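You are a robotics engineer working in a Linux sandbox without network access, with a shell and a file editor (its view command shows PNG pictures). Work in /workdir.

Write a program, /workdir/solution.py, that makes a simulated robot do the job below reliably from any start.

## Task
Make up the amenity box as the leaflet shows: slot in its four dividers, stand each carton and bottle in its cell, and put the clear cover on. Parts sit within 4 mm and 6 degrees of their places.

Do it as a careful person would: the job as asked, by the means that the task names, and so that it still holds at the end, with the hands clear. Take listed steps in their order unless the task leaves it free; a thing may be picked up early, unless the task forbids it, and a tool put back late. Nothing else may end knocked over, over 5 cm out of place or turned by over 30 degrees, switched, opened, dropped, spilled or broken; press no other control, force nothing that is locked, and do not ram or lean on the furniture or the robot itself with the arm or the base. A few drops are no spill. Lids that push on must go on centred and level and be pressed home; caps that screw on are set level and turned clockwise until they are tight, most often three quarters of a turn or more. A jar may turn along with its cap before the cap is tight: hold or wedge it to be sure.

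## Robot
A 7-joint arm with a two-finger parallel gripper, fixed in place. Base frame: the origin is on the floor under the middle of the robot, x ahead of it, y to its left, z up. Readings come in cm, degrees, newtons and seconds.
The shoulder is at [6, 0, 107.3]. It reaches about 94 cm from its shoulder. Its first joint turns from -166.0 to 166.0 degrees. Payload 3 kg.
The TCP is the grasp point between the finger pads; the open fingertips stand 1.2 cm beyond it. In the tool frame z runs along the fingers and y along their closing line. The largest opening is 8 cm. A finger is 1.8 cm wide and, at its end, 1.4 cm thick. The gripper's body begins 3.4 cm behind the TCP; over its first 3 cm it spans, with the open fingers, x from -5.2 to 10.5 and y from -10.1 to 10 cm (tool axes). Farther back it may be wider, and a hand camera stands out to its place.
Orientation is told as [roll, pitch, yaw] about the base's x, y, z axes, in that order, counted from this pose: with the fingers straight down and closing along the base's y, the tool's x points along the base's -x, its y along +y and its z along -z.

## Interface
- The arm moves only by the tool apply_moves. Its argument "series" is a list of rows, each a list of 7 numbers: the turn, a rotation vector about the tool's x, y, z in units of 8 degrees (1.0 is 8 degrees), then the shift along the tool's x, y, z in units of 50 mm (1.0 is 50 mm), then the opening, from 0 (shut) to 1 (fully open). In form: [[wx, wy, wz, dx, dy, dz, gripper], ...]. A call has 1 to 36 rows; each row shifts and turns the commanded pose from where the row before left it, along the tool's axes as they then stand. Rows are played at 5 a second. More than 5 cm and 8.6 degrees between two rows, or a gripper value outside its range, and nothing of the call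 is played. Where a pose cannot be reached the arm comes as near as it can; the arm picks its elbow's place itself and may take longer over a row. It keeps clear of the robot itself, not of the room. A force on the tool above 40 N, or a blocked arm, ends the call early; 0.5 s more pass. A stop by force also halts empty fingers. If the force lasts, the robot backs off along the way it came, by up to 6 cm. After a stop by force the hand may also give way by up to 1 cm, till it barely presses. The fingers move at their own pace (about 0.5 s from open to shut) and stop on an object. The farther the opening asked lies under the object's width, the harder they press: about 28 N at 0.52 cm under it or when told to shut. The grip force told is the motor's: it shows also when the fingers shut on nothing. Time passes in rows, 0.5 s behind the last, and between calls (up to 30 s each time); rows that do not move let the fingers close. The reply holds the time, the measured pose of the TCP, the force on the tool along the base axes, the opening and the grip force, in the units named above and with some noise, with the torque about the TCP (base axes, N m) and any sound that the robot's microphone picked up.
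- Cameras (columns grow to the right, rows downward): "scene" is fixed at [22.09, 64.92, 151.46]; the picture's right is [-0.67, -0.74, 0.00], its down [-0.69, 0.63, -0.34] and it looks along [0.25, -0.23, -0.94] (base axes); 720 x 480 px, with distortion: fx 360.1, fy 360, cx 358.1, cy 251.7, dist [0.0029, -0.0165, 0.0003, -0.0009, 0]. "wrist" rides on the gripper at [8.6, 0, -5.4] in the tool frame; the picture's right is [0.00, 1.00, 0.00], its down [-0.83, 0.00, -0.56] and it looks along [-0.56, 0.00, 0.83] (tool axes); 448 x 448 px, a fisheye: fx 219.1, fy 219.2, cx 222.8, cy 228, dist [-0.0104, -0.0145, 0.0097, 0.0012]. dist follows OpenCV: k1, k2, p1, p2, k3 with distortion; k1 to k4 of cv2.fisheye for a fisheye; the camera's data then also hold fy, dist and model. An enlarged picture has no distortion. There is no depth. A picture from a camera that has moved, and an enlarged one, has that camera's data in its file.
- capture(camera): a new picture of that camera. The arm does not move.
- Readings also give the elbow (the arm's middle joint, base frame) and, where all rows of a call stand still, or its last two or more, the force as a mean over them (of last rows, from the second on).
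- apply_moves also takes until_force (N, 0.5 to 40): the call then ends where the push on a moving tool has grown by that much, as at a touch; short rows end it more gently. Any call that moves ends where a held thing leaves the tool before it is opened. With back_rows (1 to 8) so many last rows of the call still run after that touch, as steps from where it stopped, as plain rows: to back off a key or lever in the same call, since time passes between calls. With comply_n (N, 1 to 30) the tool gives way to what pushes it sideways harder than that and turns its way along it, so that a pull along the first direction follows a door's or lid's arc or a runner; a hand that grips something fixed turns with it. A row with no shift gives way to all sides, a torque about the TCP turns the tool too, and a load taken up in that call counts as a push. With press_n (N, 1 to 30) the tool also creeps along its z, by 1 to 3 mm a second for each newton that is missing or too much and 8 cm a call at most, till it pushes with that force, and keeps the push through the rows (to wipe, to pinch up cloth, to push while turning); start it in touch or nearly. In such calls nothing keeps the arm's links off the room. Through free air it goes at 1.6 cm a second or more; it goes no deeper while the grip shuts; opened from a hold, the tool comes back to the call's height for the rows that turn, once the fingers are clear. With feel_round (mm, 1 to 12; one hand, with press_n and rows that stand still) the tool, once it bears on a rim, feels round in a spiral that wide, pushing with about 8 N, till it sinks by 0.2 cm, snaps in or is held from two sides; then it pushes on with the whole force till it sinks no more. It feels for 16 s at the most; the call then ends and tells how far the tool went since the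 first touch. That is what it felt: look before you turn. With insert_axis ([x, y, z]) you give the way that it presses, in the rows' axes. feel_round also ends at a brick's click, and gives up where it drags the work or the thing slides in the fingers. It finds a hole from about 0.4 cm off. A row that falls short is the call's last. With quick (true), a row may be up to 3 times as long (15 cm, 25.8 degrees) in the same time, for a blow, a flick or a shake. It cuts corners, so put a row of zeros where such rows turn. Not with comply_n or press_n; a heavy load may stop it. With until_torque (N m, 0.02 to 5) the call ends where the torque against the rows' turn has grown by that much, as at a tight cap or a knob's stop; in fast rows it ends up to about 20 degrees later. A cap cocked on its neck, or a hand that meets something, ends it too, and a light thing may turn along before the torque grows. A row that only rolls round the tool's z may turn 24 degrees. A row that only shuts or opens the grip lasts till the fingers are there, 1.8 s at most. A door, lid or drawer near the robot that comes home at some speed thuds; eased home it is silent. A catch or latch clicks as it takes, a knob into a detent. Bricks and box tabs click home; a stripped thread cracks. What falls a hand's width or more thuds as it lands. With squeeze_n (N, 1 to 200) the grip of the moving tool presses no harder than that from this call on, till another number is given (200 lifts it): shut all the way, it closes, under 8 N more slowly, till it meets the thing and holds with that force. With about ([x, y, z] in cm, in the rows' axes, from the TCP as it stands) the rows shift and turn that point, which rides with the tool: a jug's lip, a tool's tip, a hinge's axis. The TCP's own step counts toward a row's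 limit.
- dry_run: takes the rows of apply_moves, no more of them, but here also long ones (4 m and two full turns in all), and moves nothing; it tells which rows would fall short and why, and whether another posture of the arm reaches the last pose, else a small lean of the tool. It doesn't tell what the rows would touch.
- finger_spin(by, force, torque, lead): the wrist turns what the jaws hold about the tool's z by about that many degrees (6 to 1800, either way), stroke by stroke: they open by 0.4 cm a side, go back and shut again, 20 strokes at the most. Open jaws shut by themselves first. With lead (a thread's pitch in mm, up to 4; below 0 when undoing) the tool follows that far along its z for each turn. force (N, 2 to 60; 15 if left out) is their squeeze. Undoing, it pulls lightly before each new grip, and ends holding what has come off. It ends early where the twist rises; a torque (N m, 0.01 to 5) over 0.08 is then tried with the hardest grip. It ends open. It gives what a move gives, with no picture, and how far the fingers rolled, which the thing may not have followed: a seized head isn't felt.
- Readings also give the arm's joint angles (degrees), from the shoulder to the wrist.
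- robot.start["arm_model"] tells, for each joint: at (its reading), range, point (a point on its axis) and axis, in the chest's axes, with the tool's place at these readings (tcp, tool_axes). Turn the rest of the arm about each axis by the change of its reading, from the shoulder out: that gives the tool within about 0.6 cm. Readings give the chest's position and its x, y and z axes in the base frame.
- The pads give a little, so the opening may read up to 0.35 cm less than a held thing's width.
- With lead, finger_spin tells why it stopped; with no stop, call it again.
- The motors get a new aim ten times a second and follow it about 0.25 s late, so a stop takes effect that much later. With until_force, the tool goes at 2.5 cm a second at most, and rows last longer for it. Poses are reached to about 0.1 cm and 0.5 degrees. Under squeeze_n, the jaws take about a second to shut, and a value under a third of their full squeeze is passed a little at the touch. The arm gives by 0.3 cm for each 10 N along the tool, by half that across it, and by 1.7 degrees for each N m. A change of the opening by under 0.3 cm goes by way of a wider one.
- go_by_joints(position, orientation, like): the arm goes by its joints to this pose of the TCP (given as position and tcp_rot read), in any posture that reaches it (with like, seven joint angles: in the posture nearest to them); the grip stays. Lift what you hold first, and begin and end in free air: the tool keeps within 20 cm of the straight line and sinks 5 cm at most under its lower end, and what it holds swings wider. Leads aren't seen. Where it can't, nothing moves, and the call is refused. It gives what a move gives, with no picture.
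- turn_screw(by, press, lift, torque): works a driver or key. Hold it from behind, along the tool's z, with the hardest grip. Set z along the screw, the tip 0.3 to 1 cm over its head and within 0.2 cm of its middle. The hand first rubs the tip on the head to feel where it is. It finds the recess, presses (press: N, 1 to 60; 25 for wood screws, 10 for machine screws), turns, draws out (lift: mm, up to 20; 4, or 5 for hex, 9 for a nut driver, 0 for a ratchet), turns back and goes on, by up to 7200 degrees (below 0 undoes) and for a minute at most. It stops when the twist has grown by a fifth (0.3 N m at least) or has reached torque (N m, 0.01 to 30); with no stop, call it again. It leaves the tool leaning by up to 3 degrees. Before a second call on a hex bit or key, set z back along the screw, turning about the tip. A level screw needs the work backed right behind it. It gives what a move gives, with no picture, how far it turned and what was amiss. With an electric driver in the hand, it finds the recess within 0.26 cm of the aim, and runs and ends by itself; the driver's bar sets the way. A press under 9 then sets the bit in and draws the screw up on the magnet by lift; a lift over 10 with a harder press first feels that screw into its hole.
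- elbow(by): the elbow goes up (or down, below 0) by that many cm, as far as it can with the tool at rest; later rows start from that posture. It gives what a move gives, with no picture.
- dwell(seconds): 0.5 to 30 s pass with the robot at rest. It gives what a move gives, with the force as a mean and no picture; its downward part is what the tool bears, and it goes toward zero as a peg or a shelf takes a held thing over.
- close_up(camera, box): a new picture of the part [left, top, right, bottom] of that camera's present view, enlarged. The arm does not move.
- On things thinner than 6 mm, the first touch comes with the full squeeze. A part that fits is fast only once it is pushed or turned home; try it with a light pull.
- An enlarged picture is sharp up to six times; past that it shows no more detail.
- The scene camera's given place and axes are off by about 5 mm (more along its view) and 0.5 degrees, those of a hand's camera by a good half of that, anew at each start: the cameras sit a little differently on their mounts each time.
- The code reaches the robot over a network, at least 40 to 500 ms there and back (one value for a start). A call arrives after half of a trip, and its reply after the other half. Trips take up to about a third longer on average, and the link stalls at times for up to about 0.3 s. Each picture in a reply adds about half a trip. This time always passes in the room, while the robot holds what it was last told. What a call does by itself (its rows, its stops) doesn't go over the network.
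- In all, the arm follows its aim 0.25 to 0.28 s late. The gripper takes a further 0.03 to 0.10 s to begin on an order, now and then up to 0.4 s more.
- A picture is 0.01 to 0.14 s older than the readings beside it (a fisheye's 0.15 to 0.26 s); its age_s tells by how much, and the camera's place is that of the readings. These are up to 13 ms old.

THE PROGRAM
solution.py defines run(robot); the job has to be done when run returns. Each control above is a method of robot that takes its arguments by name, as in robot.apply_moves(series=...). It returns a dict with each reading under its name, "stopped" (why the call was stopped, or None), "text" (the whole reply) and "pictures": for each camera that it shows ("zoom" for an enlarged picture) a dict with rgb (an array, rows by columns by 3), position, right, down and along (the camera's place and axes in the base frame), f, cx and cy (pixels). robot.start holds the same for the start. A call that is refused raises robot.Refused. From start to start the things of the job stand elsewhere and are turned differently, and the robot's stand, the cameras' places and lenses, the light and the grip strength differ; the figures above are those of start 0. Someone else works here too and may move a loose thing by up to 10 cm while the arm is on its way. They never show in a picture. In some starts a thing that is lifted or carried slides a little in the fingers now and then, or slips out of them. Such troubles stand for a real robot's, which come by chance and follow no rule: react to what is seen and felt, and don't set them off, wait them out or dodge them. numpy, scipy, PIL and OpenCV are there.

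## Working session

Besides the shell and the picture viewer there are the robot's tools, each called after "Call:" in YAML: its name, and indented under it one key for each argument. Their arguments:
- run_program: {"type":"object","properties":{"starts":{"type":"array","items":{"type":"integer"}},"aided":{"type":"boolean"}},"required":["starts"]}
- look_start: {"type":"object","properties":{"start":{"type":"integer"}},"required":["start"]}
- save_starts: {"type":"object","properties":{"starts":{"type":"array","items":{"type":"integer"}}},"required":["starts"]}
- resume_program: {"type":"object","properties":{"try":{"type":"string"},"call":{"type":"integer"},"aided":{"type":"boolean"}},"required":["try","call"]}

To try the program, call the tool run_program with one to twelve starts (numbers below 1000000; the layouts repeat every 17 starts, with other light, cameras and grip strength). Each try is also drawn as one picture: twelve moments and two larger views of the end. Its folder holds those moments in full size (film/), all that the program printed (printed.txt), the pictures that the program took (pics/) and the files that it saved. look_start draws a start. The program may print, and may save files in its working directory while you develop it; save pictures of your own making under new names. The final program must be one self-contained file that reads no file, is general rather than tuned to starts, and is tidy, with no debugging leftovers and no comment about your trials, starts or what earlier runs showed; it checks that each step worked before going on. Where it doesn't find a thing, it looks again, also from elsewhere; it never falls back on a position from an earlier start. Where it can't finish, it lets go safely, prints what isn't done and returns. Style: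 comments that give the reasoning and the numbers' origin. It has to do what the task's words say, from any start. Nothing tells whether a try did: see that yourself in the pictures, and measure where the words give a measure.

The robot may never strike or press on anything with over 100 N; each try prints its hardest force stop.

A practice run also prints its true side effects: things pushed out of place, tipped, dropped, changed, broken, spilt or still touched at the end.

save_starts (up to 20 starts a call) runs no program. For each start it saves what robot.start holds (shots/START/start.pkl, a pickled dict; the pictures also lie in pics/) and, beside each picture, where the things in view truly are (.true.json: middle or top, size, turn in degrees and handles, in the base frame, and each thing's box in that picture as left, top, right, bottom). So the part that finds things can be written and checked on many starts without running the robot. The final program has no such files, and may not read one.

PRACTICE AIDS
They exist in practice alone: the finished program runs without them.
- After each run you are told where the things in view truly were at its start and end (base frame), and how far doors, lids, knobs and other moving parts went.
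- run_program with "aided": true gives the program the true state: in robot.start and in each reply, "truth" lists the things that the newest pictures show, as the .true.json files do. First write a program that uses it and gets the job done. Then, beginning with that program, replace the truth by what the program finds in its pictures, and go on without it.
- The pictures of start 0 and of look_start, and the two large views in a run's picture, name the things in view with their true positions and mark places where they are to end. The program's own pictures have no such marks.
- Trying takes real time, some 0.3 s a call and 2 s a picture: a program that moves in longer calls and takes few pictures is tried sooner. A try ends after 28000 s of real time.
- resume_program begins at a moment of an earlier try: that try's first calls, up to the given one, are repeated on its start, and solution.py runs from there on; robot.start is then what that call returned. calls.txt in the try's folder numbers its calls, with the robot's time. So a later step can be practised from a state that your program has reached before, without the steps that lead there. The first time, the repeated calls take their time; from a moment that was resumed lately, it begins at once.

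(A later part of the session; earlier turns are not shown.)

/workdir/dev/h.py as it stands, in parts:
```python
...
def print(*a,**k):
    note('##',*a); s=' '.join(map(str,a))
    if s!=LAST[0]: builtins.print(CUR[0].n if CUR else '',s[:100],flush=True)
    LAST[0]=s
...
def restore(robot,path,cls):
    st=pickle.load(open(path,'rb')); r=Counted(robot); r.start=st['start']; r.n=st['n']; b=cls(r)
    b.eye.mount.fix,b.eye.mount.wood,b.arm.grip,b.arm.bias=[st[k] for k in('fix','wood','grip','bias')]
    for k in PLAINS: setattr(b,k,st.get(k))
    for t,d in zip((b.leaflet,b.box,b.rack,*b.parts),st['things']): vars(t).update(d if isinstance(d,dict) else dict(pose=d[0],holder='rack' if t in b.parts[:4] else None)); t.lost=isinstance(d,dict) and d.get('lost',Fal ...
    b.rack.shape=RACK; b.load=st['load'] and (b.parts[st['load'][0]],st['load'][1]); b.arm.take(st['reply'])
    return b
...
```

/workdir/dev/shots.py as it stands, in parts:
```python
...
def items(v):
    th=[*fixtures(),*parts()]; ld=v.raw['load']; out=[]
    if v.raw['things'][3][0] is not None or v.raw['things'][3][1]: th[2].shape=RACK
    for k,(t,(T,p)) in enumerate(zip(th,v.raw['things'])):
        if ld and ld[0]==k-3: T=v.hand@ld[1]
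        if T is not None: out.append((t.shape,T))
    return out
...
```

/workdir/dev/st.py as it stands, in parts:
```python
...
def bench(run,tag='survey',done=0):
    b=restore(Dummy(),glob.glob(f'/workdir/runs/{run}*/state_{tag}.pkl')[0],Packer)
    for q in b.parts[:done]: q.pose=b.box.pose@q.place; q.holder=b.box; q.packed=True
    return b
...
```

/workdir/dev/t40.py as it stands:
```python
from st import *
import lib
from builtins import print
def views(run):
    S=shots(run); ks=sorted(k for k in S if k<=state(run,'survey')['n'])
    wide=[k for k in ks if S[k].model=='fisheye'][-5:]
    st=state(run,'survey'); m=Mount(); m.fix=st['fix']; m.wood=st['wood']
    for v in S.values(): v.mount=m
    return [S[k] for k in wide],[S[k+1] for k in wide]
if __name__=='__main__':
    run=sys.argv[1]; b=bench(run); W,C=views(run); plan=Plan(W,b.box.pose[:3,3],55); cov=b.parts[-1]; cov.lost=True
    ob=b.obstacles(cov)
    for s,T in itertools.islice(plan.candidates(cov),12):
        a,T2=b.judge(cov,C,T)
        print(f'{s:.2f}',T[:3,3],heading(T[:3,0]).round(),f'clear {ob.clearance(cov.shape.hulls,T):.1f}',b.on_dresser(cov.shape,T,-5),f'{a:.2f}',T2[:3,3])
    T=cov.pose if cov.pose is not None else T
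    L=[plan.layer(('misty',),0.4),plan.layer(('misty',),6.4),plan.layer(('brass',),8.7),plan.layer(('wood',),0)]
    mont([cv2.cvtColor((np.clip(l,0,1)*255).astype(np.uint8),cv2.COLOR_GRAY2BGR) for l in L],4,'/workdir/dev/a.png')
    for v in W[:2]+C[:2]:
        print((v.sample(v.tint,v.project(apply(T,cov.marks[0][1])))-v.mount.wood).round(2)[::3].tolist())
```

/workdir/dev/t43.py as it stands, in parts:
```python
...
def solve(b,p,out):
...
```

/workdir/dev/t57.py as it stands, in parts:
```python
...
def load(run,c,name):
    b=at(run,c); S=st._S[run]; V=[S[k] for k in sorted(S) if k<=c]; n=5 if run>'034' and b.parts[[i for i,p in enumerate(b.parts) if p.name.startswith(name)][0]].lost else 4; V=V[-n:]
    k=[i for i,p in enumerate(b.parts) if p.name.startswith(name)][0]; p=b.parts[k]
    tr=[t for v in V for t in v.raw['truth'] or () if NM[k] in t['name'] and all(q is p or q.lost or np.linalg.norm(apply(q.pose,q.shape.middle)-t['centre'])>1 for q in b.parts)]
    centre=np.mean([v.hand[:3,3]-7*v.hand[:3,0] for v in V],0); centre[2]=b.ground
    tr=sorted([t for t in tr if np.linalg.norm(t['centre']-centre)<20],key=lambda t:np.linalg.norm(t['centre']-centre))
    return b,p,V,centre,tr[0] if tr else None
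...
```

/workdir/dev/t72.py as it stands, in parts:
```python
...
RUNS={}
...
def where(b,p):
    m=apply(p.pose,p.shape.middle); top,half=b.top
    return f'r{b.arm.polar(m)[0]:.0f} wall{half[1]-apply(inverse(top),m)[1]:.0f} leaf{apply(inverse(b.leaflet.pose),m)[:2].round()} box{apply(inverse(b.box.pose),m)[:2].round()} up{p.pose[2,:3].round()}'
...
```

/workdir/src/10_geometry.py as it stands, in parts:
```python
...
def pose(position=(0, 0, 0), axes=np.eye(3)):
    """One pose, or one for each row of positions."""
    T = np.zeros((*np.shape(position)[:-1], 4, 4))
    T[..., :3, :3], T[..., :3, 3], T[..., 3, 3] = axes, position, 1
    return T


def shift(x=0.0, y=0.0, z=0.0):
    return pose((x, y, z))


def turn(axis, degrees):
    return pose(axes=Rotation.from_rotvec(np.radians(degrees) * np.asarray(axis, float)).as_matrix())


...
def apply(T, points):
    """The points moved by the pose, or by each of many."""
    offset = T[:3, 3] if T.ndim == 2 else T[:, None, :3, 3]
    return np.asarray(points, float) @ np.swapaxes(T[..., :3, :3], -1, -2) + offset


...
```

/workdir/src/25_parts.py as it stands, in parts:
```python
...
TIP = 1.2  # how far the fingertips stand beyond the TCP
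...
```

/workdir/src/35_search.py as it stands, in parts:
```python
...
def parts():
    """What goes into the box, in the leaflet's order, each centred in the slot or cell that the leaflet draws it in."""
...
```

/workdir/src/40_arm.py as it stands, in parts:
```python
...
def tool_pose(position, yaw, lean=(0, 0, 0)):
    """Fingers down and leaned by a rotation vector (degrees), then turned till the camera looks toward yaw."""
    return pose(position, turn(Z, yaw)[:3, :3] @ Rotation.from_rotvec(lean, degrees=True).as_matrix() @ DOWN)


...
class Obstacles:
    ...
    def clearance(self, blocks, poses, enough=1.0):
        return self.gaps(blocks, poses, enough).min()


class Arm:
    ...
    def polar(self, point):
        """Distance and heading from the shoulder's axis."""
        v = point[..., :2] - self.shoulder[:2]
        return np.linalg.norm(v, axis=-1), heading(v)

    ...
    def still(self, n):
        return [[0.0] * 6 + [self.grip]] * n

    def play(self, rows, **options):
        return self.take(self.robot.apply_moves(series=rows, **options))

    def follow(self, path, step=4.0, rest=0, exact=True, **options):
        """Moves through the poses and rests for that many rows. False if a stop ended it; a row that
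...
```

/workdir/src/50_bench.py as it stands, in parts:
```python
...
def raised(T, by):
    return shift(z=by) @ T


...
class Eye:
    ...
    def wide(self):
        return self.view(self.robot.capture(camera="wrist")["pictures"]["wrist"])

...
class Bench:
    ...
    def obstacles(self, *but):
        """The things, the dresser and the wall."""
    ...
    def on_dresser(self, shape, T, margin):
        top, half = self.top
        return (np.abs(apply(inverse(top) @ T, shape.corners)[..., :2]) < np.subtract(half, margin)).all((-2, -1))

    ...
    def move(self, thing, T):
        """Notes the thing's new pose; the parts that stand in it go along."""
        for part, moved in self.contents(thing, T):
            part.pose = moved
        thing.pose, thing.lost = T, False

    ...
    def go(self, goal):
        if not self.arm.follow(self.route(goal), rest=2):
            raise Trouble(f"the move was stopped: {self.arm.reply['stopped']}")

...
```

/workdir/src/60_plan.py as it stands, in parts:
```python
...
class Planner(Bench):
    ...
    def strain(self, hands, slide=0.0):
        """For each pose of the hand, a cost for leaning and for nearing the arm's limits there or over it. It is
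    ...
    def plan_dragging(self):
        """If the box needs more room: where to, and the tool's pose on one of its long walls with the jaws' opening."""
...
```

```bash
cd /workdir; cat dev/t76.py; echo ------; cat dev/t77.py; echo ------; cat dev/t72.py; echo -----; cat dev/st.py dev/lib.py dev/h.py dev/e9.py dev/build.sh; ls shots | tr '\n' ' '
```

```text
# planning on synthetic layouts. t76.py i/n a-z
from t72 import *
def layout(seed):
    r=np.random.default_rng(seed); run=list(RUNS.values())[r.integers(len(RUNS))]; b=bench(run); L=footing(b.leaflet.pose)
    for q in b.parts[4:10]: q.lost=True
    for q in b.parts[4:10]:
        ob=b.obstacles(q)
        while True:
            T=L@shift(r.uniform(-6,49),r.uniform(-26,5))@turn(Z,r.uniform(0,360)); T[2,3]=b.ground
            if b.arm.polar(T[:3,3])[0]<90 and b.on_dresser(q.shape,T,1.5) and Obstacles(b.solids(q)).clearance(q.shape.hulls,T,3)>1.5 and not (apply(inverse(L),T[:3,3])[0]<24 and apply(inverse(L),T[:3,3])[1]>-8): break
        q.pose,q.lost=T,False
    return run,b
if __name__=='__main__':
    i,n=map(int,sys.argv[1].split('/')); a,z=map(int,sys.argv[2].split('-')); tot=collections.Counter()
    for seed in range(a+i,z,n):
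        run,b=layout(seed); bad=[]; t=time.time(); rough=0
        for p in b.parts:
            out=[]; w=where(b,p); solve(b,p,out); rough+=any('ROUGH' in o for o in out); tot['moves']+=len(out)
            if any('NONE' in o for o in out) or len(out)>=7: bad.append((p.name,w,out))
        tot['bad' if bad else 'ok']+=1; tot['rough']+=rough
        if bad: P(seed,run[9:],bad,f'{time.time()-t:.0f}s',flush=True)
        if time.time()-T0>1500 if (T0:=globals().get('T0') or t) else 0: break
    P(sorted(tot.items()))
------
from t76 import *
import faulthandler
for seed in map(int,sys.argv[1:]):
    faulthandler.dump_traceback_later(200,exit=True)
    t=time.time(); run,b=layout(seed); P(seed,run,flush=True)
    for p in b.parts:
        out=[]; t=time.time(); solve(b,p,out)
        if len(out)>1 or 'NONE' in out[0]: P('  ',p.name,out,round(time.time()-t),flush=True)
------
# planning from random fallen poses. t72.py i/n seed parts
from st import *
import st,lib,builtins; P=builtins.print
st.note=lib.note=lambda *a:0
src=open('t43.py').read(); exec(src[src.index('def desc'):src.index('def full')])
RUNS={}
for d in sorted(glob.glob('/workdir/runs/*/state_survey.pkl')):
    run=d.split('/')[-2]
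    if run>'032': RUNS[int(run.split('start')[1])%17]=run
def case(seed,k):
    r=np.random.default_rng(seed*20+k); run=list(RUNS.values())[r.integers(len(RUNS))]
    b=bench(run)
    if any(q.pose is None for q in b.parts): return None
    if pl:=b.plan_dragging(): b.move(b.box,pl[0])
    for q in b.parts[:k]: q.pose=b.box.pose@q.place; q.holder=b.box; q.packed=True
    p=b.parts[k]; A,B=p.pose[:3,3],b.box.pose[:3,3]; p.holder=None; ob=b.obstacles(p)
    for _ in range(200):
        rests=p.rests(); rest=rests[r.integers(len(rests))][1]
        if np.ptp(apply(rest,p.shape.corners)[:,2])>7.5 and p.shape is not COVER: continue
        c=A+(B-A)*r.random()+r.normal(0,7 if p.shape is BOTTLE else 4,3)
        T=shift(*c[:2],b.ground)@turn(Z,r.uniform(0,360))@rest
        if b.on_dresser(p.shape,T,0) and ob.clearance(p.shape.hulls,raised(T,0.05))>0: p.pose=T; return run,b,p
def where(b,p):
    m=apply(p.pose,p.shape.middle); top,half=b.top
    return f'r{b.arm.polar(m)[0]:.0f} wall{half[1]-apply(inverse(top),m)[1]:.0f} leaf{apply(inverse(b.leaflet.pose),m)[:2].round()} box{apply(inverse(b.box.pose),m)[:2].round()} up{p.pose[2,:3].round()}'
if __name__=='__main__':
    i,n=map(int,sys.argv[1].split('/')); a,z=map(int,sys.argv[2].split('-')); tot=collections.Counter()
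    for seed in range(a+i,z,n):
        for k in map(int,sys.argv[3:]):
            if not (c:=case(seed,k)): continue
            run,b,p=c; w=where(b,p); out=[]; t=time.time(); solve(b,p,out)
            bad=any('NONE' in o for o in out) or len(out)>=7; tot[k,'bad' if bad else 'ok']+=1; tot[k,'moves']+=len(out)
            if bad: P(seed,k,run[9:],w,len(out),out[-1],f'{time.time()-t:.0f}s',flush=True)
    P(sorted(tot.items()))
-----
from shots import *
import time
_n=note
exec(open('/workdir/dev/h.py').read().split('def dump')[0].replace("np.set_printoptions","0 and np.set_printoptions"))
class Dummy:
    start=None; Refused=RuntimeError
def bench(run,tag='survey',done=0):
    b=restore(Dummy(),glob.glob(f'/workdir/runs/{run}*/state_{tag}.pkl')[0],Packer)
    for q in b.parts[:done]: q.pose=b.box.pose@q.place; q.holder=b.box; q.packed=True
    return b
_S={}
def at(run,call):
    """the bench as it was believed at the first picture from that call on"""
    S=_S.setdefault(run,None) or _S.__setitem__(run,shots(run)) or _S[run]; b=bench(run); v=S[min(k for k in S if k>=call)]
    for t,(P,h) in zip((b.leaflet,b.box,b.rack,*b.parts),v.raw['things']):
        t.lost=P is None; t.pose=P if P is not None else t.pose; t.holder=h and getattr(b,h); t.packed=h=='box'
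    b.arm.at=v.hand; ld=v.raw['load']; b.load=ld and (b.parts[ld[0]],ld[1])
    return b
import glob,sys,pickle,json
sys.path.insert(0,'/workdir/dev')
for _f in sorted(glob.glob('/workdir/src/*.py')):
    exec(compile(open(_f).read(),_f,'exec'))
from mont import mont
np.set_printoptions(precision=3,suppress=True,linewidth=170)
def bright(rgb):
    im=rgb[:,:,::-1].astype(np.float32)
    return np.clip((im/max(np.percentile(im,99.5),60))**.8*250,0,255).astype(np.uint8).copy()
import pickle, time
np.set_printoptions(precision=1,suppress=True,linewidth=170)
CUR=[]
import builtins
def note(*a):
    with open('log.txt','a') as f: builtins.print('   ',CUR[0].n if CUR else '',*a,file=f)
LAST=['']
def print(*a,**k):
    note('##',*a); s=' '.join(map(str,a))
    if s!=LAST[0]: builtins.print(CUR[0].n if CUR else '',s[:100],flush=True)
    LAST[0]=s
class Counted:
    def __init__(s,robot): s._r=robot; s.n=0; s.start=robot.start; s.Refused=robot.Refused; s.truth=None; CUR[:]=[s]
    def __getattr__(s,k):
        f=getattr(s._r,k)
        def g(**kw):
            s.n+=1; r=f(**kw)
            if r.get('truth'): s.truth=r['truth']
            if r.get('stopped') and 'as much as was asked' not in r['stopped']: note('STOP',r['stopped'][:200],r['contact_force'],r['torque'],r['gripper_width'])
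            if any('reach' in key for key in r): note('SHORT',[(key,r[key]) for key in r if 'reach' in key],np.round(r['joint angles']))
            if r.get('sound') or 'thud' in r.get('text',''): note('SOUND',r.get('sound'))
            return r
        return g
SHOTS=[]
_view=Eye.view
def _v(self,p):
    v=_view(self,p); SHOTS.append(dict(p,rgb=cv2.imencode('.webp',p['rgb'],[cv2.IMWRITE_WEBP_QUALITY,97])[1],tag=str(self.robot.n),hand=v.hand,width=v.opening,fix=self.mount.fix.copy(),wood=self.mount.wood.copy(),truth=self.robot.truth,
        things=[(None if t.lost else t.pose,t.holder and t.holder.name) for t in (BENCH[0].leaflet,BENCH[0].box,BENCH[0].rack,*BENCH[0].parts)],load=BENCH[0].load and (BENCH[0].parts.index(BENCH[0].load[0]),BENCH[0].load[1]))); return v
Eye.view=_v
BENCH=[]
_init=Bench.__init__
def _i(self,robot): _init(self,robot); BENCH[:]=[self]
Bench.__init__=_i
PLAINS=('ground','top','width')
def save(b,tag):
    st=dict(start={k:v for k,v in b.robot.start.items()},n=b.robot.n,fix=b.eye.mount.fix,wood=b.eye.mount.wood,grip=b.arm.grip,bias=b.arm.bias,**{k:getattr(b,k,None) for k in PLAINS},
        things=[dict(pose=t.pose,holder=t.holder and t.holder.name,lost=t.lost,packed=t.packed) for t in (b.leaflet,b.box,b.rack,*b.parts)],load=b.load and (b.parts.index(b.load[0]),b.load[1]),reply={k:v for k,v in b.arm.reply.items() if k!='pictures'})
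    if tag!='survey': st['start']=dict(st['start'],pictures={'wrist':st['start']['pictures']['wrist']})
    pickle.dump(st,open(f'state_{tag}.pkl','wb')); note(f'[state {tag} at call {b.robot.n}]')
def restore(robot,path,cls):
    st=pickle.load(open(path,'rb')); r=Counted(robot); r.start=st['start']; r.n=st['n']; b=cls(r)
    b.eye.mount.fix,b.eye.mount.wood,b.arm.grip,b.arm.bias=[st[k] for k in('fix','wood','grip','bias')]
    for k in PLAINS: setattr(b,k,st.get(k))
    for t,d in zip((b.leaflet,b.box,b.rack,*b.parts),st['things']): vars(t).update(d if isinstance(d,dict) else dict(pose=d[0],holder='rack' if t in b.parts[:4] else None)); t.lost=isinstance(d,dict) and d.get('lost',False); t.holder=t.holder and getattr(b,t.holder)
    b.rack.shape=RACK; b.load=st['load'] and (b.parts[st['load'][0]],st['load'][1]); b.arm.take(st['reply'])
    return b
def dump(): pickle.dump(SHOTS,open('shots.pkl','wb'))
_run=run
def run(robot):
    try: _run(Counted(robot))
    finally: dump()
#!/bin/bash
# usage: [FINAL=1] build.sh [extra files appended after the sources]
cd /workdir
python3 - "$@" <<'P'
import sys,glob,os
parts=[open(f).read().strip('\n') for f in sorted(glob.glob('src/*.py'))+sys.argv[1:]]
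text='\n\n\n'.join(parts)+'\n'
if os.environ.get('FINAL'): text=''.join(l for l in text.splitlines(True) if not l.rstrip().endswith('#D'))
open('solution.py','w').write(text)
P
python3 -m py_compile solution.py
0 1 10 11 12 13 14 15 158 16 2 200 201 202 203 204 205 206 207 208 209 210 211 212 213 214 215 216 217 218 219 220 221 222 223 224 225 226 227 228 229 230 231 232 233 234 235 236 237 238 239 240 241 242 243 244 245 246 247 248 249 250 251 252 253 254 255 256 257 258 259 260 261 262 263 264 265 266 267 268 269 270 271 272 273 274 275 276 277 278 279 280 281 282 283 284 285 286 287 288 289 290 291 292 293 294 295 296 297 298 3 4 5 6 7 8 9 
```

```bash
cd /workdir/dev; sed -n '/def desc/,/def full/p' t43.py; cat > t80.py <<'E'
from t72 import *
for L,run in sorted(RUNS.items()):
    b=bench(run); top,half=b.top
    P(L,run,f'g{b.ground:.1f} sh{b.arm.shoulder[2]:.1f}',np.round(half,0),'front r',np.round(b.arm.polar(apply(top,[0,-half[1],0]))[0]),' '.join(f'{t.name[:4]}{b.arm.polar(apply(t.pose,t.shape.middle))[0]:.0f}' for t in (b.box,b.rack,*b.parts[4:]) if t.pose is not None))
E
OMP_NUM_THREADS=1 python3 t80.py; grep -h "no longer" ../runs/0[34]*/log.txt | sed 's/.*Setback: //' | sort | uniq -c; ls -d ../runs/0[34]*/log.txt | wc -l
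```

```text
def desc(b,m):
    A=m.part.pose@m.grasp.tool; B=m.berth.pose@m.grasp.tool
    f=lambda T:(f'{lean_of(T)[1]:.0f}'+(f'/{lean_of(T)[0]:.0f}' if abs(lean_of(T)[0])>1 else '')).replace('-0','0')
    sl=b.slide_for(b.obstacles(m.part),B,m.grasp.span,MAX_SLIDE)
    s=f"{m.part.name[:2]}{' ROUGH'*int(m.grasp.span>m.grasp.width)}{' W'*int(m.grasp.width>3)} x{m.grasp.tool[0,3]:.0f} {f(A)}>{f(B)} o{m.opening-m.grasp.span:.1f} d{sl:.1f}"+('' if m.berth.holder is b.box else f" PARK {m.berth.holder.name if m.berth.holder else '%.0f'%gap(m.part.pose,m.berth.pose)[0]}{'xy '[np.abs(m.berth.pose[2,:3]).argmax()]}")
    return s.replace(' x0','').replace(' x-0','').replace(' 0>0','').replace(' o1.8','').replace(' d0.0','')
def solve(b,p,out):
    for _ in range(7):
        if pl:=b.plan_dragging():
            out.append(f'DRAG {(untwist(inverse(b.box.pose)@pl[0])*[1,1,1,1,1,57.3])[[0,1,5]].round(1).tolist()}'); b.move(b.box,pl[0])
        if p.holder is b.box: break
        try: m=b.next_move(p)
        except Trouble: out.append(p.name[:2]+' NONE'); break
        out.append(desc(b,m)); q=m.part; q.pose=m.berth.pose; q.holder=m.berth.holder
        if m.grasp.span>m.grasp.width and not m.berth.holder:
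            r=max([r for _,r in q.rests() if np.ptp(apply(r,q.shape.corners)[:,1])>1],key=lambda r:r[2,:3]@q.pose[2,:3]); c=apply(q.pose,q.shape.core); A=q.pose[:3,:3]@r[:3,:3].T
            q.pose=shift(*c[:2],b.ground)@turn(Z,heading(A[:,0]))@r
        if p.holder is b.box: break
    p.pose,p.holder,p.packed,p.lost=b.box.pose@p.place,b.box,True,False
def full(run):
0 044_start306 g79.8 sh107.3 [66. 21.] front r 56.0 box71 rack71 blue65 gree60 show62 sewi74 left75 righ66 cove77
1 045_start392 g79.8 sh107.3 [69. 20.] front r 58.0 box66 rack70 blue91 gree68 show87 sewi75 left70 righ73 cove73
2 044_start308 g79.9 sh107.3 [69. 21.] front r 61.0 box76 rack75 blue61 gree67 show73 sewi78 left67 righ73 cove79
3 044_start309 g80.0 sh107.3 [69. 21.] front r 54.0 box68 rack75 blue67 gree60 show71 sewi83 left64 righ79 cove81
4 044_start310 g79.9 sh107.3 [69. 21.] front r 60.0 box74 rack76 blue73 gree69 show75 sewi84 left63 righ88 cove90
5 044_start311 g80.0 sh107.3 [70. 21.] front r 49.0 box67 rack69 blue52 gree61 show53 sewi58 left72 righ71 cove79
6 041_start210 g79.9 sh107.3 [66. 21.] front r 59.0 box72 rack75 blue68 gree85 show77 sewi77 left65 righ72 cove81
7 034_start143 g80.0 sh107.3 [69. 21.] front r 48.0 box65 rack73 blue58 gree76 show52 sewi59 left60 righ78 cove79
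8 035_start161 g79.9 sh107.3 [69. 21.] front r 56.0 box70 rack73 blue58 gree74 show60 sewi84 left58 righ71 cove75
9 035_start162 g80.0 sh107.3 [69. 21.] front r 52.0 box75 rack80 blue67 gree63 show75 sewi59 left61 righ76 cove86
10 043_start231 g80.0 sh107.3 [69. 21.] front r 61.0 box74 rack76 blue74 gree75 show61 sewi72 left77 righ79 cove79
11 044_start300 g80.0 sh107.3 [69. 21.] front r 58.0 box66 rack70 blue84 gree66 show68 sewi84 left64 righ77 cove75
12 044_start301 g80.0 sh107.3 [69. 21.] front r 55.0 box60 rack65 blue65 gree88 show73 sewi71 left60 righ78 cove74
13 044_start302 g79.9 sh107.3 [69. 21.] front r 47.0 box60 rack61 blue56 gree77 show49 sewi70 left47 righ50 cove73
14 044_start303 g79.9 sh107.3 [69. 21.] front r 53.0 box67 rack72 blue69 gree70 show68 sewi71 left62 righ80 cove85
15 044_start304 g79.9 sh107.3 [69. 21.] front r 50.0 box62 rack71 blue64 gree64 show64 sewi77 left51 righ75 cove75
16 044_start305 g80.0 sh107.3 [68. 21.] front r 52.0 box71 rack75 blue59 gree67 show86 sewi63 left69 righ76 cove83
      1     567 ## topple the grooved long divider is no longer where it was
      1     632 ## topple the left short divider is no longer where it was
      1     672 ## topple the right short divider is no longer where it was
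      1 the blue dental kit is no longer where it was
     23 the box is no longer where it was
      2 the cover is no longer where it was
      9 the left short divider is no longer where it was
      3 the plain long divider is no longer where it was
      1 the rack is no longer where it was
      3 the right short divider is no longer where it was
      1 the sewing kit is no longer where it was
74
```

```bash
cd /workdir/dev; cat > t81.py <<'E'
# planning after a loose thing has been moved by up to 10 cm. t81.py i/n a-z parts   (11 = rack, 12 = box)
from t72 import *
def moved(seed,k,far=0):
    r=np.random.default_rng(seed*20+k)
    for _ in range(400):
        run=list(RUNS.values())[r.integers(len(RUNS))]; b=bench(run)
        if any(q.pose is None for q in b.parts): continue
        j=k if k<11 else r.integers(4) if k==11 else r.integers(11)
        if k!=12 and (pl:=b.plan_dragging()): b.move(b.box,pl[0])
        for q in b.parts[:j]: q.pose=b.box.pose@q.place; q.holder=b.box; q.packed=True
        t=b.parts[k] if k<11 else b.rack if k==11 else b.box
        ob=b.obstacles(t,*[q for q in b.parts if q.holder is t])
        for _ in range(10):
            a=r.uniform(0,360); T=shift(*(r.uniform(4,10)*turn(Z,a)[:2,0]))@t.pose@turn(Z,r.uniform(-20,20))
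            if b.on_dresser(t.shape,T,0) and ob.clearance(t.shape.hulls,raised(T,0.05),0.04)>0.03 and b.arm.polar(T[:3,3])[0]>far: b.move(t,T); return run,b,t,j
if __name__=='__main__':
    i,n=map(int,sys.argv[1].split('/')); a,z=map(int,sys.argv[2].split('-')); tot=collections.Counter(); far=float(os.environ.get('FAR',0))
    for seed in range(a+i,z,n):
        for k in map(int,sys.argv[3:]):
            if not (c:=moved(seed,k,far)): continue
            run,b,p,j=c; w=where(b,p); out=[]; t=time.time()
            for q in b.parts[j:] if k==12 else b.parts[j:4] if k==11 else [p]:
                o=[]; solve(b,q,o); out+=o[-1:] if len(o)<7 else ['NONE loop']; tot[k,'moves']+=len(o)
            bad=any('NONE' in o for o in out); tot[k,'bad' if bad else 'ok']+=1
            if bad or far: P(seed,k,run[9:],w,o if far else [o for o in out if 'NONE' in o],f'{time.time()-t:.0f}s',flush=True)
    P(sorted(tot.items()))
E
sed -i '1a import os' t81.py
export OMP_NUM_THREADS=1; (timeout 560 python3 t81.py 0/2 0-60 4 5 6 7 8 9 10 11 12 > /tmp/a.txt 2>&1 &) ; timeout 560 python3 t81.py 1/2 0-60 4 5 6 7 8 9 10 11 12 > /tmp/b.txt 2>&1; sleep 5; cat /tmp/a.txt /tmp/b.txt
```

```text
23 9 310 r92 wall11 leaf[42.  0.] box[40. 12.] up[0. 0. 1.] ['ri NONE'] 0s
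35 10 303 r91 wall16 leaf[-28.  -4.] box[20. 31.] up[ 0. -0.  1.] ['co NONE'] 0s
37 5 301 r94 wall1 leaf[36. 11.] box[-44.  -4.] up[ 0. -0.  1.] ['gr NONE'] 10s
39 5 301 r95 wall3 leaf[41.  9.] box[-47.  -1.] up[ 0. -0.  1.] ['gr NONE'] 10s
43 6 305 r87 wall6 leaf[21.  6.] box[-18. -18.] up[-0. -0.  1.] ['sh NONE'] 17s
51 10 303 r94 wall16 leaf[-33.  -4.] box[21. 36.] up[ 0. -0.  1.] ['co NONE'] 0s
[((4, 'moves'), 31), ((4, 'ok'), 30), ((5, 'bad'), 2), ((5, 'moves'), 33), ((5, 'ok'), 28), ((6, 'bad'), 1), ((6, 'moves'), 32), ((6, 'ok'), 29), ((7, 'moves'), 33), ((7, 'ok'), 30), ((8, 'moves'), 30), ((8, 'ok'), 30), ((9, 'bad'), 1), ((9, 'moves'), 30), ((9, 'ok'), 29), ((10, 'bad'), 2), ((10, 'moves'), 30), ((10, 'ok'), 28), ((11, 'moves'), 68), ((11, 'ok'), 30), ((12, 'moves'), 162), ((12, 'ok'), 30)]
```

```bash
cd /workdir/dev; for f in e14 e16 e17; do echo "--- $f"; cat $f.py; done; cat ed.py lg.sh; grep -n "state survey" ../runs/044_start310/log.txt ../runs/035_start162/log.txt ../runs/044_start303/log.txt; cat ../src/35_search.py | sed -n 60,177p
```

```text
--- e14
# injected slips: each part of DROPS is let go once in mid carry, as a natural slip would do
def run(robot):
    R=np.random.default_rng(int(robot.start['pictures']['scene']['f']*1000)+SEED)
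    b=Packer(Counted(robot)); arm=b.arm; todo=[b.parts[k] for k in DROPS]; bring=b.bring
    def slipping(goal):
        p=b.load[0]
        if p in todo:
            todo.remove(p); rows=[r for r,_ in arm.rows(b.route(goal),3)][:32]; k=R.integers(int(LATE*len(rows)),len(rows)+1)
            rows=rows[:k+1]; g=(arm.opening+1.0)/8
            for r in rows[-2:]: r[6]=g
            arm.play(rows); arm.play(arm.still(1)); arm.play(arm.still(3)); note('INJECTED',k,arm.opening); b.check_load()
        bring(goal)
    b.bring=slipping
    try:
        b.prepare()
        for k in ORDER:
            p=b.parts[k]
            if not b.pack(p):
                print('FAILED',p.name)
                if b.load: b.attempt(b.unload)
                if p.lost: b.attempt(b.search,p)
        b.overview(arm.polar(b.box.pose[:3,3])[1])
    except Trouble as e:
        print('TROUBLE',e); b.eye.wide()
    finally: dump()
--- e16
_pick=Handler.pick
DONE=set()
def _p(self,part,grasp,opening):
    _pick(self,part,grasp,opening)
    k=self.parts.index(part)
    if k in ((1,4,7,10),(3,5,6,9))[int(abs(self.ground*1e4))%2] and k not in DONE:
        DONE.add(k); r=np.random.default_rng(int(abs(self.ground*1e4))+k)
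        self.move(self.box,self.box.pose@shift(r.choice([-1,1])*r.uniform(2,7),r.uniform(-3,0))@turn(Z,r.uniform(-8,8))); note('INJECTED box move')
Handler.pick=_p
--- e17
def _work(self):
    if self.prepare(): self.pack(self.parts[4])
Packer.work=_work
def sub(f,*pairs):
    f='/workdir/'+f; s=open(f).read()
    for a,b in zip(pairs[::2],pairs[1::2]):
        assert a in s,(f,a); s=s.replace(a,b)
    open(f,'w').write(s)
#!/bin/bash
# lg.sh RUN from to
awk -v a=$2 -v b=$3 '$1>=a && $1<=b' /workdir/runs/*$1/log.txt | sed 's/  */ /g; s/-0\. /0 /g; s/0\. /0 /g' | cut -c1-${4:-170}
../runs/044_start310/log.txt:3:    29 [state survey at call 29]
../runs/035_start162/log.txt:3:    29 [state survey at call 29]
../runs/044_start303/log.txt:3:    29 [state survey at call 29]
        """Points on the ground 1 cm round the thing, as it stands upright."""
        corners = apply(self.upright, self.shape.corners)
        foot = corners[corners[:, 2] < corners[:, 2].min() + 3]
        (x0, y0, _), (x1, y1, _) = foot.min(0) - 1, foot.max(0) + 1
        return np.r_[spread(np.linspace(x0, x1, 6), (y0, y1), [0]), spread((x0, x1), np.linspace(y0, y1, 5)[1:-1], [0])]

    def looks(self, views, T, others=()):
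        """From 0 to 1, how well its colours show if it is at T."""
        shares = []
        for colours, points in self.marks:
            points = apply(T, points)
            seen = np.concatenate([v.likeness(colours, v.project(points))[v.shows(points, others)] for v in views])
            shares.append(seen.sum() / (len(seen) + 1))
        return float(np.mean(shares))


def circle(radius, z):
    return np.array([turn(Z, a)[:3, 0] * radius + z * Z for a in range(0, 360, 45)])


def fixtures():
    """The leaflet, the box and the rack."""
    lean = turn(X, -LEAFLET_LEAN)
    apron = np.r_[spread(np.linspace(-20, 20, 9), [-0.8], [0]), spread((-21.8, 21.8), (0.3, 1.5), [0])]
    apron = apply(inverse(lean), apron)
    margin = np.r_[spread(np.linspace(-20.3, 20.3, 9), [0], (0.7, 2.5)), spread((-20.3, 20.3), [0], (5, 8))]
    tray = np.r_[spread(np.linspace(-11, 11, 7), (-5.2, 0, 5.2), [BASE]),
                 spread((-9.8, 0, 9.8), (-4.2, 4.2), [RIM - 0.2])]
    base = spread(np.linspace(-9.6, 9.6, 7), (-4.6, -1.8, 1.8, 4.6), [RACK_FLOOR])
    return (Thing("leaflet", LEAFLET, ("paper",), [(("wood",), apron)], margin, period=360, upright=lean),
            Thing("box", BOX, ("tan",), body=tray),
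            Thing("rack", FULL_RACK, ("yellow",), body=base, period=360))


def parts():
    """What goes into the box, in the leaflet's order, each centred in the slot or cell that the leaflet draws it in."""
    def cell(left, right, front, back):
        return shift((left + right) / 2, (front + back) / 2, FLOOR)

    def bottle(name, left, right):
        spots = [(("white",), circle(0.7, 5.8)), (("yellow",), circle(1.2, 4.1))]
        body = np.r_[circle(1, 0.5), circle(1, 3)]
        return Thing(name, BOTTLE, ("white", "yellow"), spots, body, period=0, place=cell(left, right, *row))

    half, (first, second) = SHEET / 2, SHORT_XS
    row = (-INNER_Y, GROOVED_Y - half)
    return [
        Thing("plain long divider", PLAIN, ("white", "grey"), place=shift(0, PLAIN_Y, FLOOR)),
        Thing("grooved long divider", GROOVED, ("grey",), period=360, place=shift(0, GROOVED_Y, FLOOR)),
        Thing("left short divider", SHORT, ("grey",), place=cell(first, first, *row) @ turn(Z, 90)),
        Thing("right short divider", SHORT, ("grey",), place=cell(second, second, *row) @ turn(Z, 90)),
        Thing("blue dental kit", DENTAL, ("blue",), place=cell(0, 0, PLAIN_Y + half, INNER_Y)),
        Thing("green dental kit", DENTAL, ("green",), place=cell(0, 0, GROOVED_Y + half, PLAIN_Y - half)),
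        Thing("shower cap", SHOWER_CAP, ("pink",), place=cell(-INNER_X, first - half, *row)),
        Thing("sewing kit", SEWING_KIT, ("orange",), place=cell(first + half, second - half, *row)),
        bottle("left bottle", second + half, PARTITION_X - 0.15),
        bottle("right bottle", PARTITION_X + 0.15, INNER_X),
        Thing("cover", COVER, ("misty",), [(("brass",), circle(0.6, 8.7))],
              spread(np.linspace(-10, 10, 7), (-4.4, 4.4), (0.4, 6.4)), place=shift(z=FLOOR)),
    ]


class Plan:
    """A map of the ground round a centre, on which the views are laid at any height."""

    CELL = 0.4

    def __init__(self, views, centre, radius):
        self.views, self.radius, self.centre = views, radius, np.asarray(centre, float)
        steps = np.arange(-radius - 24, radius + 24, self.CELL)  # 24: half the leaflet, the widest thing
        self.points = spread(steps, steps, [0]).reshape(len(steps), len(steps), 3) + self.centre
        self.pixels, self.layers = {}, {}

    def layer(self, colours, height):
        """For each cell, how well the views agree that one of the colours is that high over it."""
        level = round(height / self.CELL)
        if level not in self.pixels:
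            self.pixels[level] = []
            for view in self.views:
                seen = apply(inverse(view.pose), self.points + level * self.CELL * Z).astype(np.float32)
                ok = seen[..., 2] > 0.4 * np.linalg.norm(seen, axis=2)
                pixels = view.pixels(seen[ok]).astype(np.float32)
                free = view.inside(pixels) & (view.sample(view.free, pixels) > 0.5)
                ok[ok] = free
                self.pixels[level].append((ok, pixels[free]))
        if (colours, level) not in self.layers:
            total, count = np.zeros((2, *self.points.shape[:2]), np.float32)
            for view, (ok, pixels) in zip(self.views, self.pixels[level]):
                if len(pixels):
                    total[ok] += view.likeness(colours, pixels)
                    count += ok
            self.layers[colours, level] = total / (count + 0.2)
        return self.layers[colours, level]

    def candidates(self, thing, more=()):
        """Yields (score, pose), best first, for the thing standing upright on the ground: its colours should
        fill its bulk, and not the ground round it. more: the marks of what it holds, in its frame."""
        rest, marks = thing.upright, [*thing.marks, *more]
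        groups = [(colours, apply(rest, points), 1 / len(marks)) for colours, points in marks]
        bodies = groups[:1] + groups[len(thing.marks):]
        first = np.max([self.layer(colours, points[:, 2].min()) for colours, points, _ in bodies], 0)
        near = np.linalg.norm(self.points - self.centre, axis=2) < self.radius
        width = thing.shape.size[1] if thing.place is None else 0  # what a holder holds may hide its middle
        seeds = np.argwhere(near & (ndimage.maximum_filter(first, max(7, int(width / self.CELL))) > 0.4))
        groups.append((thing.colours, thing.rim(), -0.5 / (1 + len(more))))
        yaws = np.arange(0, 360 if more else max(thing.period, 1), np.clip(90 / thing.shape.size.max(), 3, 12))
        scores = np.zeros((len(yaws), len(seeds)), np.float32)
        cells = seeds @ [len(first), 1]
        for row, yaw in zip(scores, yaws):
            for colours, points, weight in groups:
                offsets = np.rint(apply(turn(Z, yaw), points)[:, :2] / self.CELL).astype(int) @ [len(first), 1]
                for offset, height in zip(offsets, points[:, 2]):
                    row += weight / len(points) * self.layer(colours, height).take(cells + offset, mode="clip")
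        scores, yaws = scores.max(0), yaws[scores.argmax(0)]
        while scores.size and scores.max() > 0.15:
            i = scores.argmax()
            yield float(scores[i]), pose(self.points[tuple(seeds[i])]) @ turn(Z, yaws[i]) @ rest
            scores[np.linalg.norm(seeds - seeds[i], axis=1) * self.CELL < 2.0] = 0
```

```bash
cd /workdir/dev; cat > e18.py <<'E'
# rake trial
def run(robot):
    b=restore(robot,'/workdir/runs/044_start310/state_survey.pkl',Packer); arm=b.arm
    def truth(name): return [(t['name'],t.get('middle') or t.get('top'),t.get('turn')) for t in (b.robot.truth or []) if name in t['name']]
    for part,name,inset,press in ((b.parts[10],'cover',4.5,5),(b.parts[7],'sewing',2.6,4)):
        half=part.shape.blocks[0][1]
        s=min((1,-1),key=lambda s:arm.polar(apply(part.pose,[s,0,0]))[0])
        p=apply(part.pose,[s*(half[0]-inset),0,half[2]]); way=s*part.pose[:3,0]
        bearing=arm.polar(p)[1]; lean=30
        hand=tool_pose(p,bearing+180,lean*Y); dip=TIP*np.cos(np.radians(lean))+0.9*np.sin(np.radians(lean))
        hand=raised(hand,dip); builtins.print(name,p,b.strain(hand),way)
        arm.grip=0.0
        b.go(raised(hand,4)); b.eye.wide(); builtins.print(truth(name))
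        arm.follow([raised(hand,1)],0.4,rest=1,until_force=4)
        arm.follow([raised(hand,-0.6)],0.1,until_force=press); arm.play(arm.still(3))
        builtins.print('touch',(arm.at-hand)[:3,3]*10,arm.force)
        a=arm.at
        for i in range(1,5):
            arm.follow([pose(way*i)@a],0.3,rest=3,until_force=12); builtins.print(i,(arm.at-a)[:3,3]*10,arm.force,arm.reply['stopped'])
        arm.follow([raised(arm.at,4)],0.8,rest=2); b.eye.wide(); builtins.print(truth(name))
E
./build.sh dev/h.py dev/e18.py; python3 -c "
import json,glob
print(json.load(open(glob.glob('/workdir/shots/4/pics/*scene*.true.json')[0]))[:2] if 1 else 0)" 2>&1 | cut -c1-600
```

```text
Traceback (most recent call last):
  File "<string>", line 3, in <module>
    print(json.load(open(glob.glob('/workdir/shots/4/pics/*scene*.true.json')[0]))[:2] if 1 else 0)
          ~~~~~~~~~~~~~~~~~~~~~~~~~~~~~~~~~~~~~~~~~~~~~~~~~~~~~~~~~~~~~~~~~~~~~~~~^^^^
KeyError: slice(None, 2, None)
```

```bash
cd /workdir/dev; python3 -c "
import json,glob
print(str(json.load(open(glob.glob('/workdir/shots/4/pics/*scene*.true.json')[0])))[:700])"
```

```text
{'time_s': 0.0, 'things': [{'name': 'amenity box', 'centre': [53.2, 56.5, 81.7], 'size': [22.8, 11.2, 3.4], 'yaw': -44.0, 'tilt': 0, 'foot_top_z': [80.0, 83.4], 'box': [109, 349, 249, 471]}, {'name': 'plain long divider', 'centre': [34.8, 71.8, 82.2], 'size': [19.1, 0.4, 3.2], 'yaw': 41.0, 'tilt': 0, 'foot_top_z': [80.6, 83.8], 'box': [263, 415, 327, 515]}, {'name': 'grooved long divider', 'centre': [37.2, 69.0, 82.2], 'size': [19.1, 0.7, 3.2], 'yaw': 41.0, 'tilt': 0, 'foot_top_z': [80.6, 83.8], 'box': [238, 404, 311, 515]}, {'name': 'short divider', 'centre': [35.7, 63.2, 82.2], 'size': [3.0, 0.4, 3.2], 'yaw': 41.0, 'tilt': 0, 'foot_top_z': [80.6, 83.8],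 'box': [272, 408, 287, 425]}, {'name
```

```bash
cd /workdir/dev; sed -i "s/t.get('middle') or t.get('top'),t.get('turn'))/t.get('centre'),t.get('yaw'),t.get('tilt'))/" e18.py; ./build.sh dev/h.py dev/e18.py; tail -3 ../solution.py
```

```text
        for i in range(1,5):
            arm.follow([pose(way*i)@a],0.3,rest=3,until_force=12); builtins.print(i,(arm.at-a)[:3,3]*10,arm.force,arm.reply['stopped'])
        arm.follow([raised(arm.at,4)],0.8,rest=2); b.eye.wide(); builtins.print(truth(name))
```

Call:
resume_program:
  try: "044_start310"
  call: 29
  aided: true

```text
start 310: the program ran to its end; ended at 95 s after 22 calls; force stops 0; side effects: none; picture: runs/048_start310/film.png
truly, at the start (base frame, cm): amenity box middle [53.2, 56.5, 81.7], turned -44.0 degrees; plain long divider middle [34.8, 71.8, 82.2], turned 41.0 degrees; grooved long divider middle [37.2, 69.0, 82.2], turned 41.0 degrees; short divider middle [35.7, 63.2, 82.2], turned 41.0 degrees; short divider middle [43.2, 69.8, 82.2], turned 41.0 degrees; dental kit carton middle [63.3, 45.6, 82.0], turned 45.0 degrees; dental kit carton middle [63.9, 37.4, 82.0], turned 34.0 degrees; shower cap carton middle [74.1, 31.1, 82.3], turned -7.0 degrees; sewing kit carton middle [79.9, 41.2, 82.3], turned -133.0 degrees; lotion bottle middle [63.8, 26.1, 82.9], turned 97.0 degrees; lotion bottle middle [85.0, 38.8, 82.9], turned 157.0 degrees; clear cover middle [35.4, 85.7, 84.4], turned 42.0 degrees
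truly, at the end (base frame, cm): amenity box middle [53.2, 56.5, 81.7], turned -44.0 degrees; plain long divider middle [34.8, 71.8, 82.2], turned 41.0 degrees; grooved long divider middle [37.2, 69.0, 82.2], turned 41.0 degrees; short divider middle [35.7, 63.2, 82.2], turned 41.0 degrees; short divider middle [43.2, 69.8, 82.2], turned 41.0 degrees; dental kit carton middle [63.3, 45.6, 82.0], turned 45.0 degrees; dental kit carton middle [63.9, 37.4, 82.0], turned 34.0 degrees; shower cap carton middle [74.1, 31.1, 82.3], turned -7.0 degrees; sewing kit carton middle [79.4, 40.7, 82.3], turned -133.0 degrees; lotion bottle middle [63.8, 26.1, 82.9], turned 97.0 degrees; lotion bottle middle [85.0, 38.8, 82.9], turned 157.0 degrees; clear cover middle [35.3, 85.7, 84.4], turned 42.0 degrees; top amenity cupboard drawer middle [71.0, 35.6, 63.0], slid to 0.0 (shut 0.0, open 30.8); leaflet middle [64.8, 72.3, 94.3], turned -45.0 degrees
truly, parts that move: top amenity cupboard drawer slides from 0 (shut) to 308 (open) mm: 0 at the start, 0 to 0 on the way, 0 at the end
cover [31.  81.4 86.7] 2.5590597739946315 [-0.7 -0.7 -0. ]
[('clear cover', [35.4, 85.7, 84.4], 42.0, 0)]
touch [-0.1  0.1  0.3] [-0.2 -0.1  0.3]
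1 [-7.6 -6.8  0.2] [ 0.  -0.1  0.1] None
2 [-14.9 -12.2  -0.1] [ 0.1 -0.1 -0.1] None
3 [-22.2 -19.4   0.1] [ 0.1 -0.   0.5] None
4 [-30.1 -26.3   0.1] [ 0.2 -0.3  0.2] None
[('clear cover', [35.3, 85.7, 84.4], 42.0, 0)]
sewing [79.5 40.7 84.5] 2.5590597739946332 [-0.7 -0.7  0. ]
[('sewing kit carton', [79.9, 41.2, 82.3], -133.0, 0)]
touch [-1.7 -0.6  0.8] [-0.2  0.3  0.8]
1 [-5.7 -7.   0.2] [-0.2 -0.   0.6] None
2 [-12.6 -14.5   0.8] [0.1 1.3 3. ] None
3 [-20.4 -22.1   2.9] [0.4 0.6 6.5] None
4 [-27.  -29.6   2.5] [-0.3  0.5  7.7] None
[('sewing kit carton', [79.4, 40.7, 82.3], -133.0, 0)]
```

```bash
cd /workdir/dev; python3 - <<'E'
s=open('e18.py').read()
s=s.replace("((b.parts[10],'cover',4.5,5),(b.parts[7],'sewing',2.6,4))","((b.parts[10],'cover',7,3),(b.parts[4],'dental',5,3))")
s=s.replace("        a=arm.at\n","        a=raised(arm.at,-0.2); arm.follow([a],0.1,rest=3); builtins.print('pressed',(arm.at-hand)[:3,3]*10,arm.force)\n")
s=s.replace("""        for i in range(1,5):
            arm.follow([pose(way*i)@a],0.3,rest=3,until_force=12); builtins.print(i,(arm.at-a)[:3,3]*10,arm.force,arm.reply['stopped'])
""","""        for i in range(1,3):
            arm.follow([pose(way*(2*i-1.8))@a,pose(way*2*i)@a],0.3,until_force=15); builtins.print(i,(arm.at-a)[:3,3]*10,arm.force,arm.reply['stopped'])
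""")
open('e18.py','w').write(s)
E
./build.sh dev/h.py dev/e18.py
```

```text
(no output)
```

Call:
resume_program:
  try: "044_start310"
  call: 29
  aided: true

```text
start 310: the program ran to its end; ended at 89 s after 20 calls; force stops 0; side effects: none; picture: runs/049_start310/film.png
truly, at the start (base frame, cm): amenity box middle [53.2, 56.5, 81.7], turned -44.0 degrees; plain long divider middle [34.8, 71.8, 82.2], turned 41.0 degrees; grooved long divider middle [37.2, 69.0, 82.2], turned 41.0 degrees; short divider middle [35.7, 63.2, 82.2], turned 41.0 degrees; short divider middle [43.2, 69.8, 82.2], turned 41.0 degrees; dental kit carton middle [63.3, 45.6, 82.0], turned 45.0 degrees; dental kit carton middle [63.9, 37.4, 82.0], turned 34.0 degrees; shower cap carton middle [74.1, 31.1, 82.3], turned -7.0 degrees; sewing kit carton middle [79.9, 41.2, 82.3], turned -133.0 degrees; lotion bottle middle [63.8, 26.1, 82.9], turned 97.0 degrees; lotion bottle middle [85.0, 38.8, 82.9], turned 157.0 degrees; clear cover middle [35.4, 85.7, 84.4], turned 42.0 degrees
truly, at the end (base frame, cm): amenity box middle [53.2, 56.5, 81.7], turned -44.0 degrees; plain long divider middle [34.8, 71.8, 82.2], turned 41.0 degrees; grooved long divider middle [37.2, 69.0, 82.2], turned 41.0 degrees; short divider middle [35.7, 63.2, 82.2], turned 41.0 degrees; short divider middle [43.2, 69.8, 82.2], turned 41.0 degrees; dental kit carton middle [60.4, 42.8, 82.0], turned 45.0 degrees; dental kit carton middle [63.9, 37.4, 82.0], turned 34.0 degrees; shower cap carton middle [74.1, 31.1, 82.3], turned -7.0 degrees; sewing kit carton middle [79.9, 41.2, 82.3], turned -133.0 degrees; lotion bottle middle [63.8, 26.1, 82.9], turned 97.0 degrees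; lotion bottle middle [85.0, 38.8, 82.9], turned 157.0 degrees; clear cover middle [32.6, 83.5, 84.4], turned 42.0 degrees; top amenity cupboard drawer middle [71.0, 35.6, 63.0], slid to 0.0 (shut 0.0, open 30.8); leaflet middle [64.8, 72.3, 94.3], turned -45.0 degrees; divider rack middle [37.1, 69.1, 80.8], turned -49.0 degrees
truly, parts that move: top amenity cupboard drawer slides from 0 (shut) to 308 (open) mm: 0 at the start, 0 to 0 on the way, 0 at the end
cover [32.8 83.1 86.7] 2.837635893515424 [-0.7 -0.7 -0. ]
[('clear cover', [35.4, 85.7, 84.4], 42.0, 0)]
touch [0.1 0.1 0.2] [ 0.1 -0.1  0. ]
pressed [0.1 0.1 0.2] [-0.2 -0.4  3.1]
1 [-14.6 -12.5   2. ] [-0.1  0.4  4.3] None
2 [-29.7 -25.6   1.8] [1.1 0.9 5.7] None
[('clear cover', [32.6, 83.5, 84.4], 42.0, 0)]
dental [60.3 42.6 83.9] 2.5590597739946315 [-0.7 -0.7 -0. ]
[('dental kit carton', [63.3, 45.6, 82.0], 45.0, 0), ('dental kit carton', [63.9, 37.4, 82.0], 34.0, 0)]
touch [ 1.1 -0.6  1. ] [0.2 0.3 0.4]
pressed [ 1.  -0.4  0.7] [ 0.8 -1.4  4. ]
1 [-14.  -12.6   1.6] [1.5 0.6 5.4] None
2 [-28.2 -27.4   1.4] [1.5 2.4 5.4] None
[('dental kit carton', [60.4, 42.8, 82.0], 45.0, 0), ('dental kit carton', [63.9, 37.4, 82.0], 34.0, 0)]
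```

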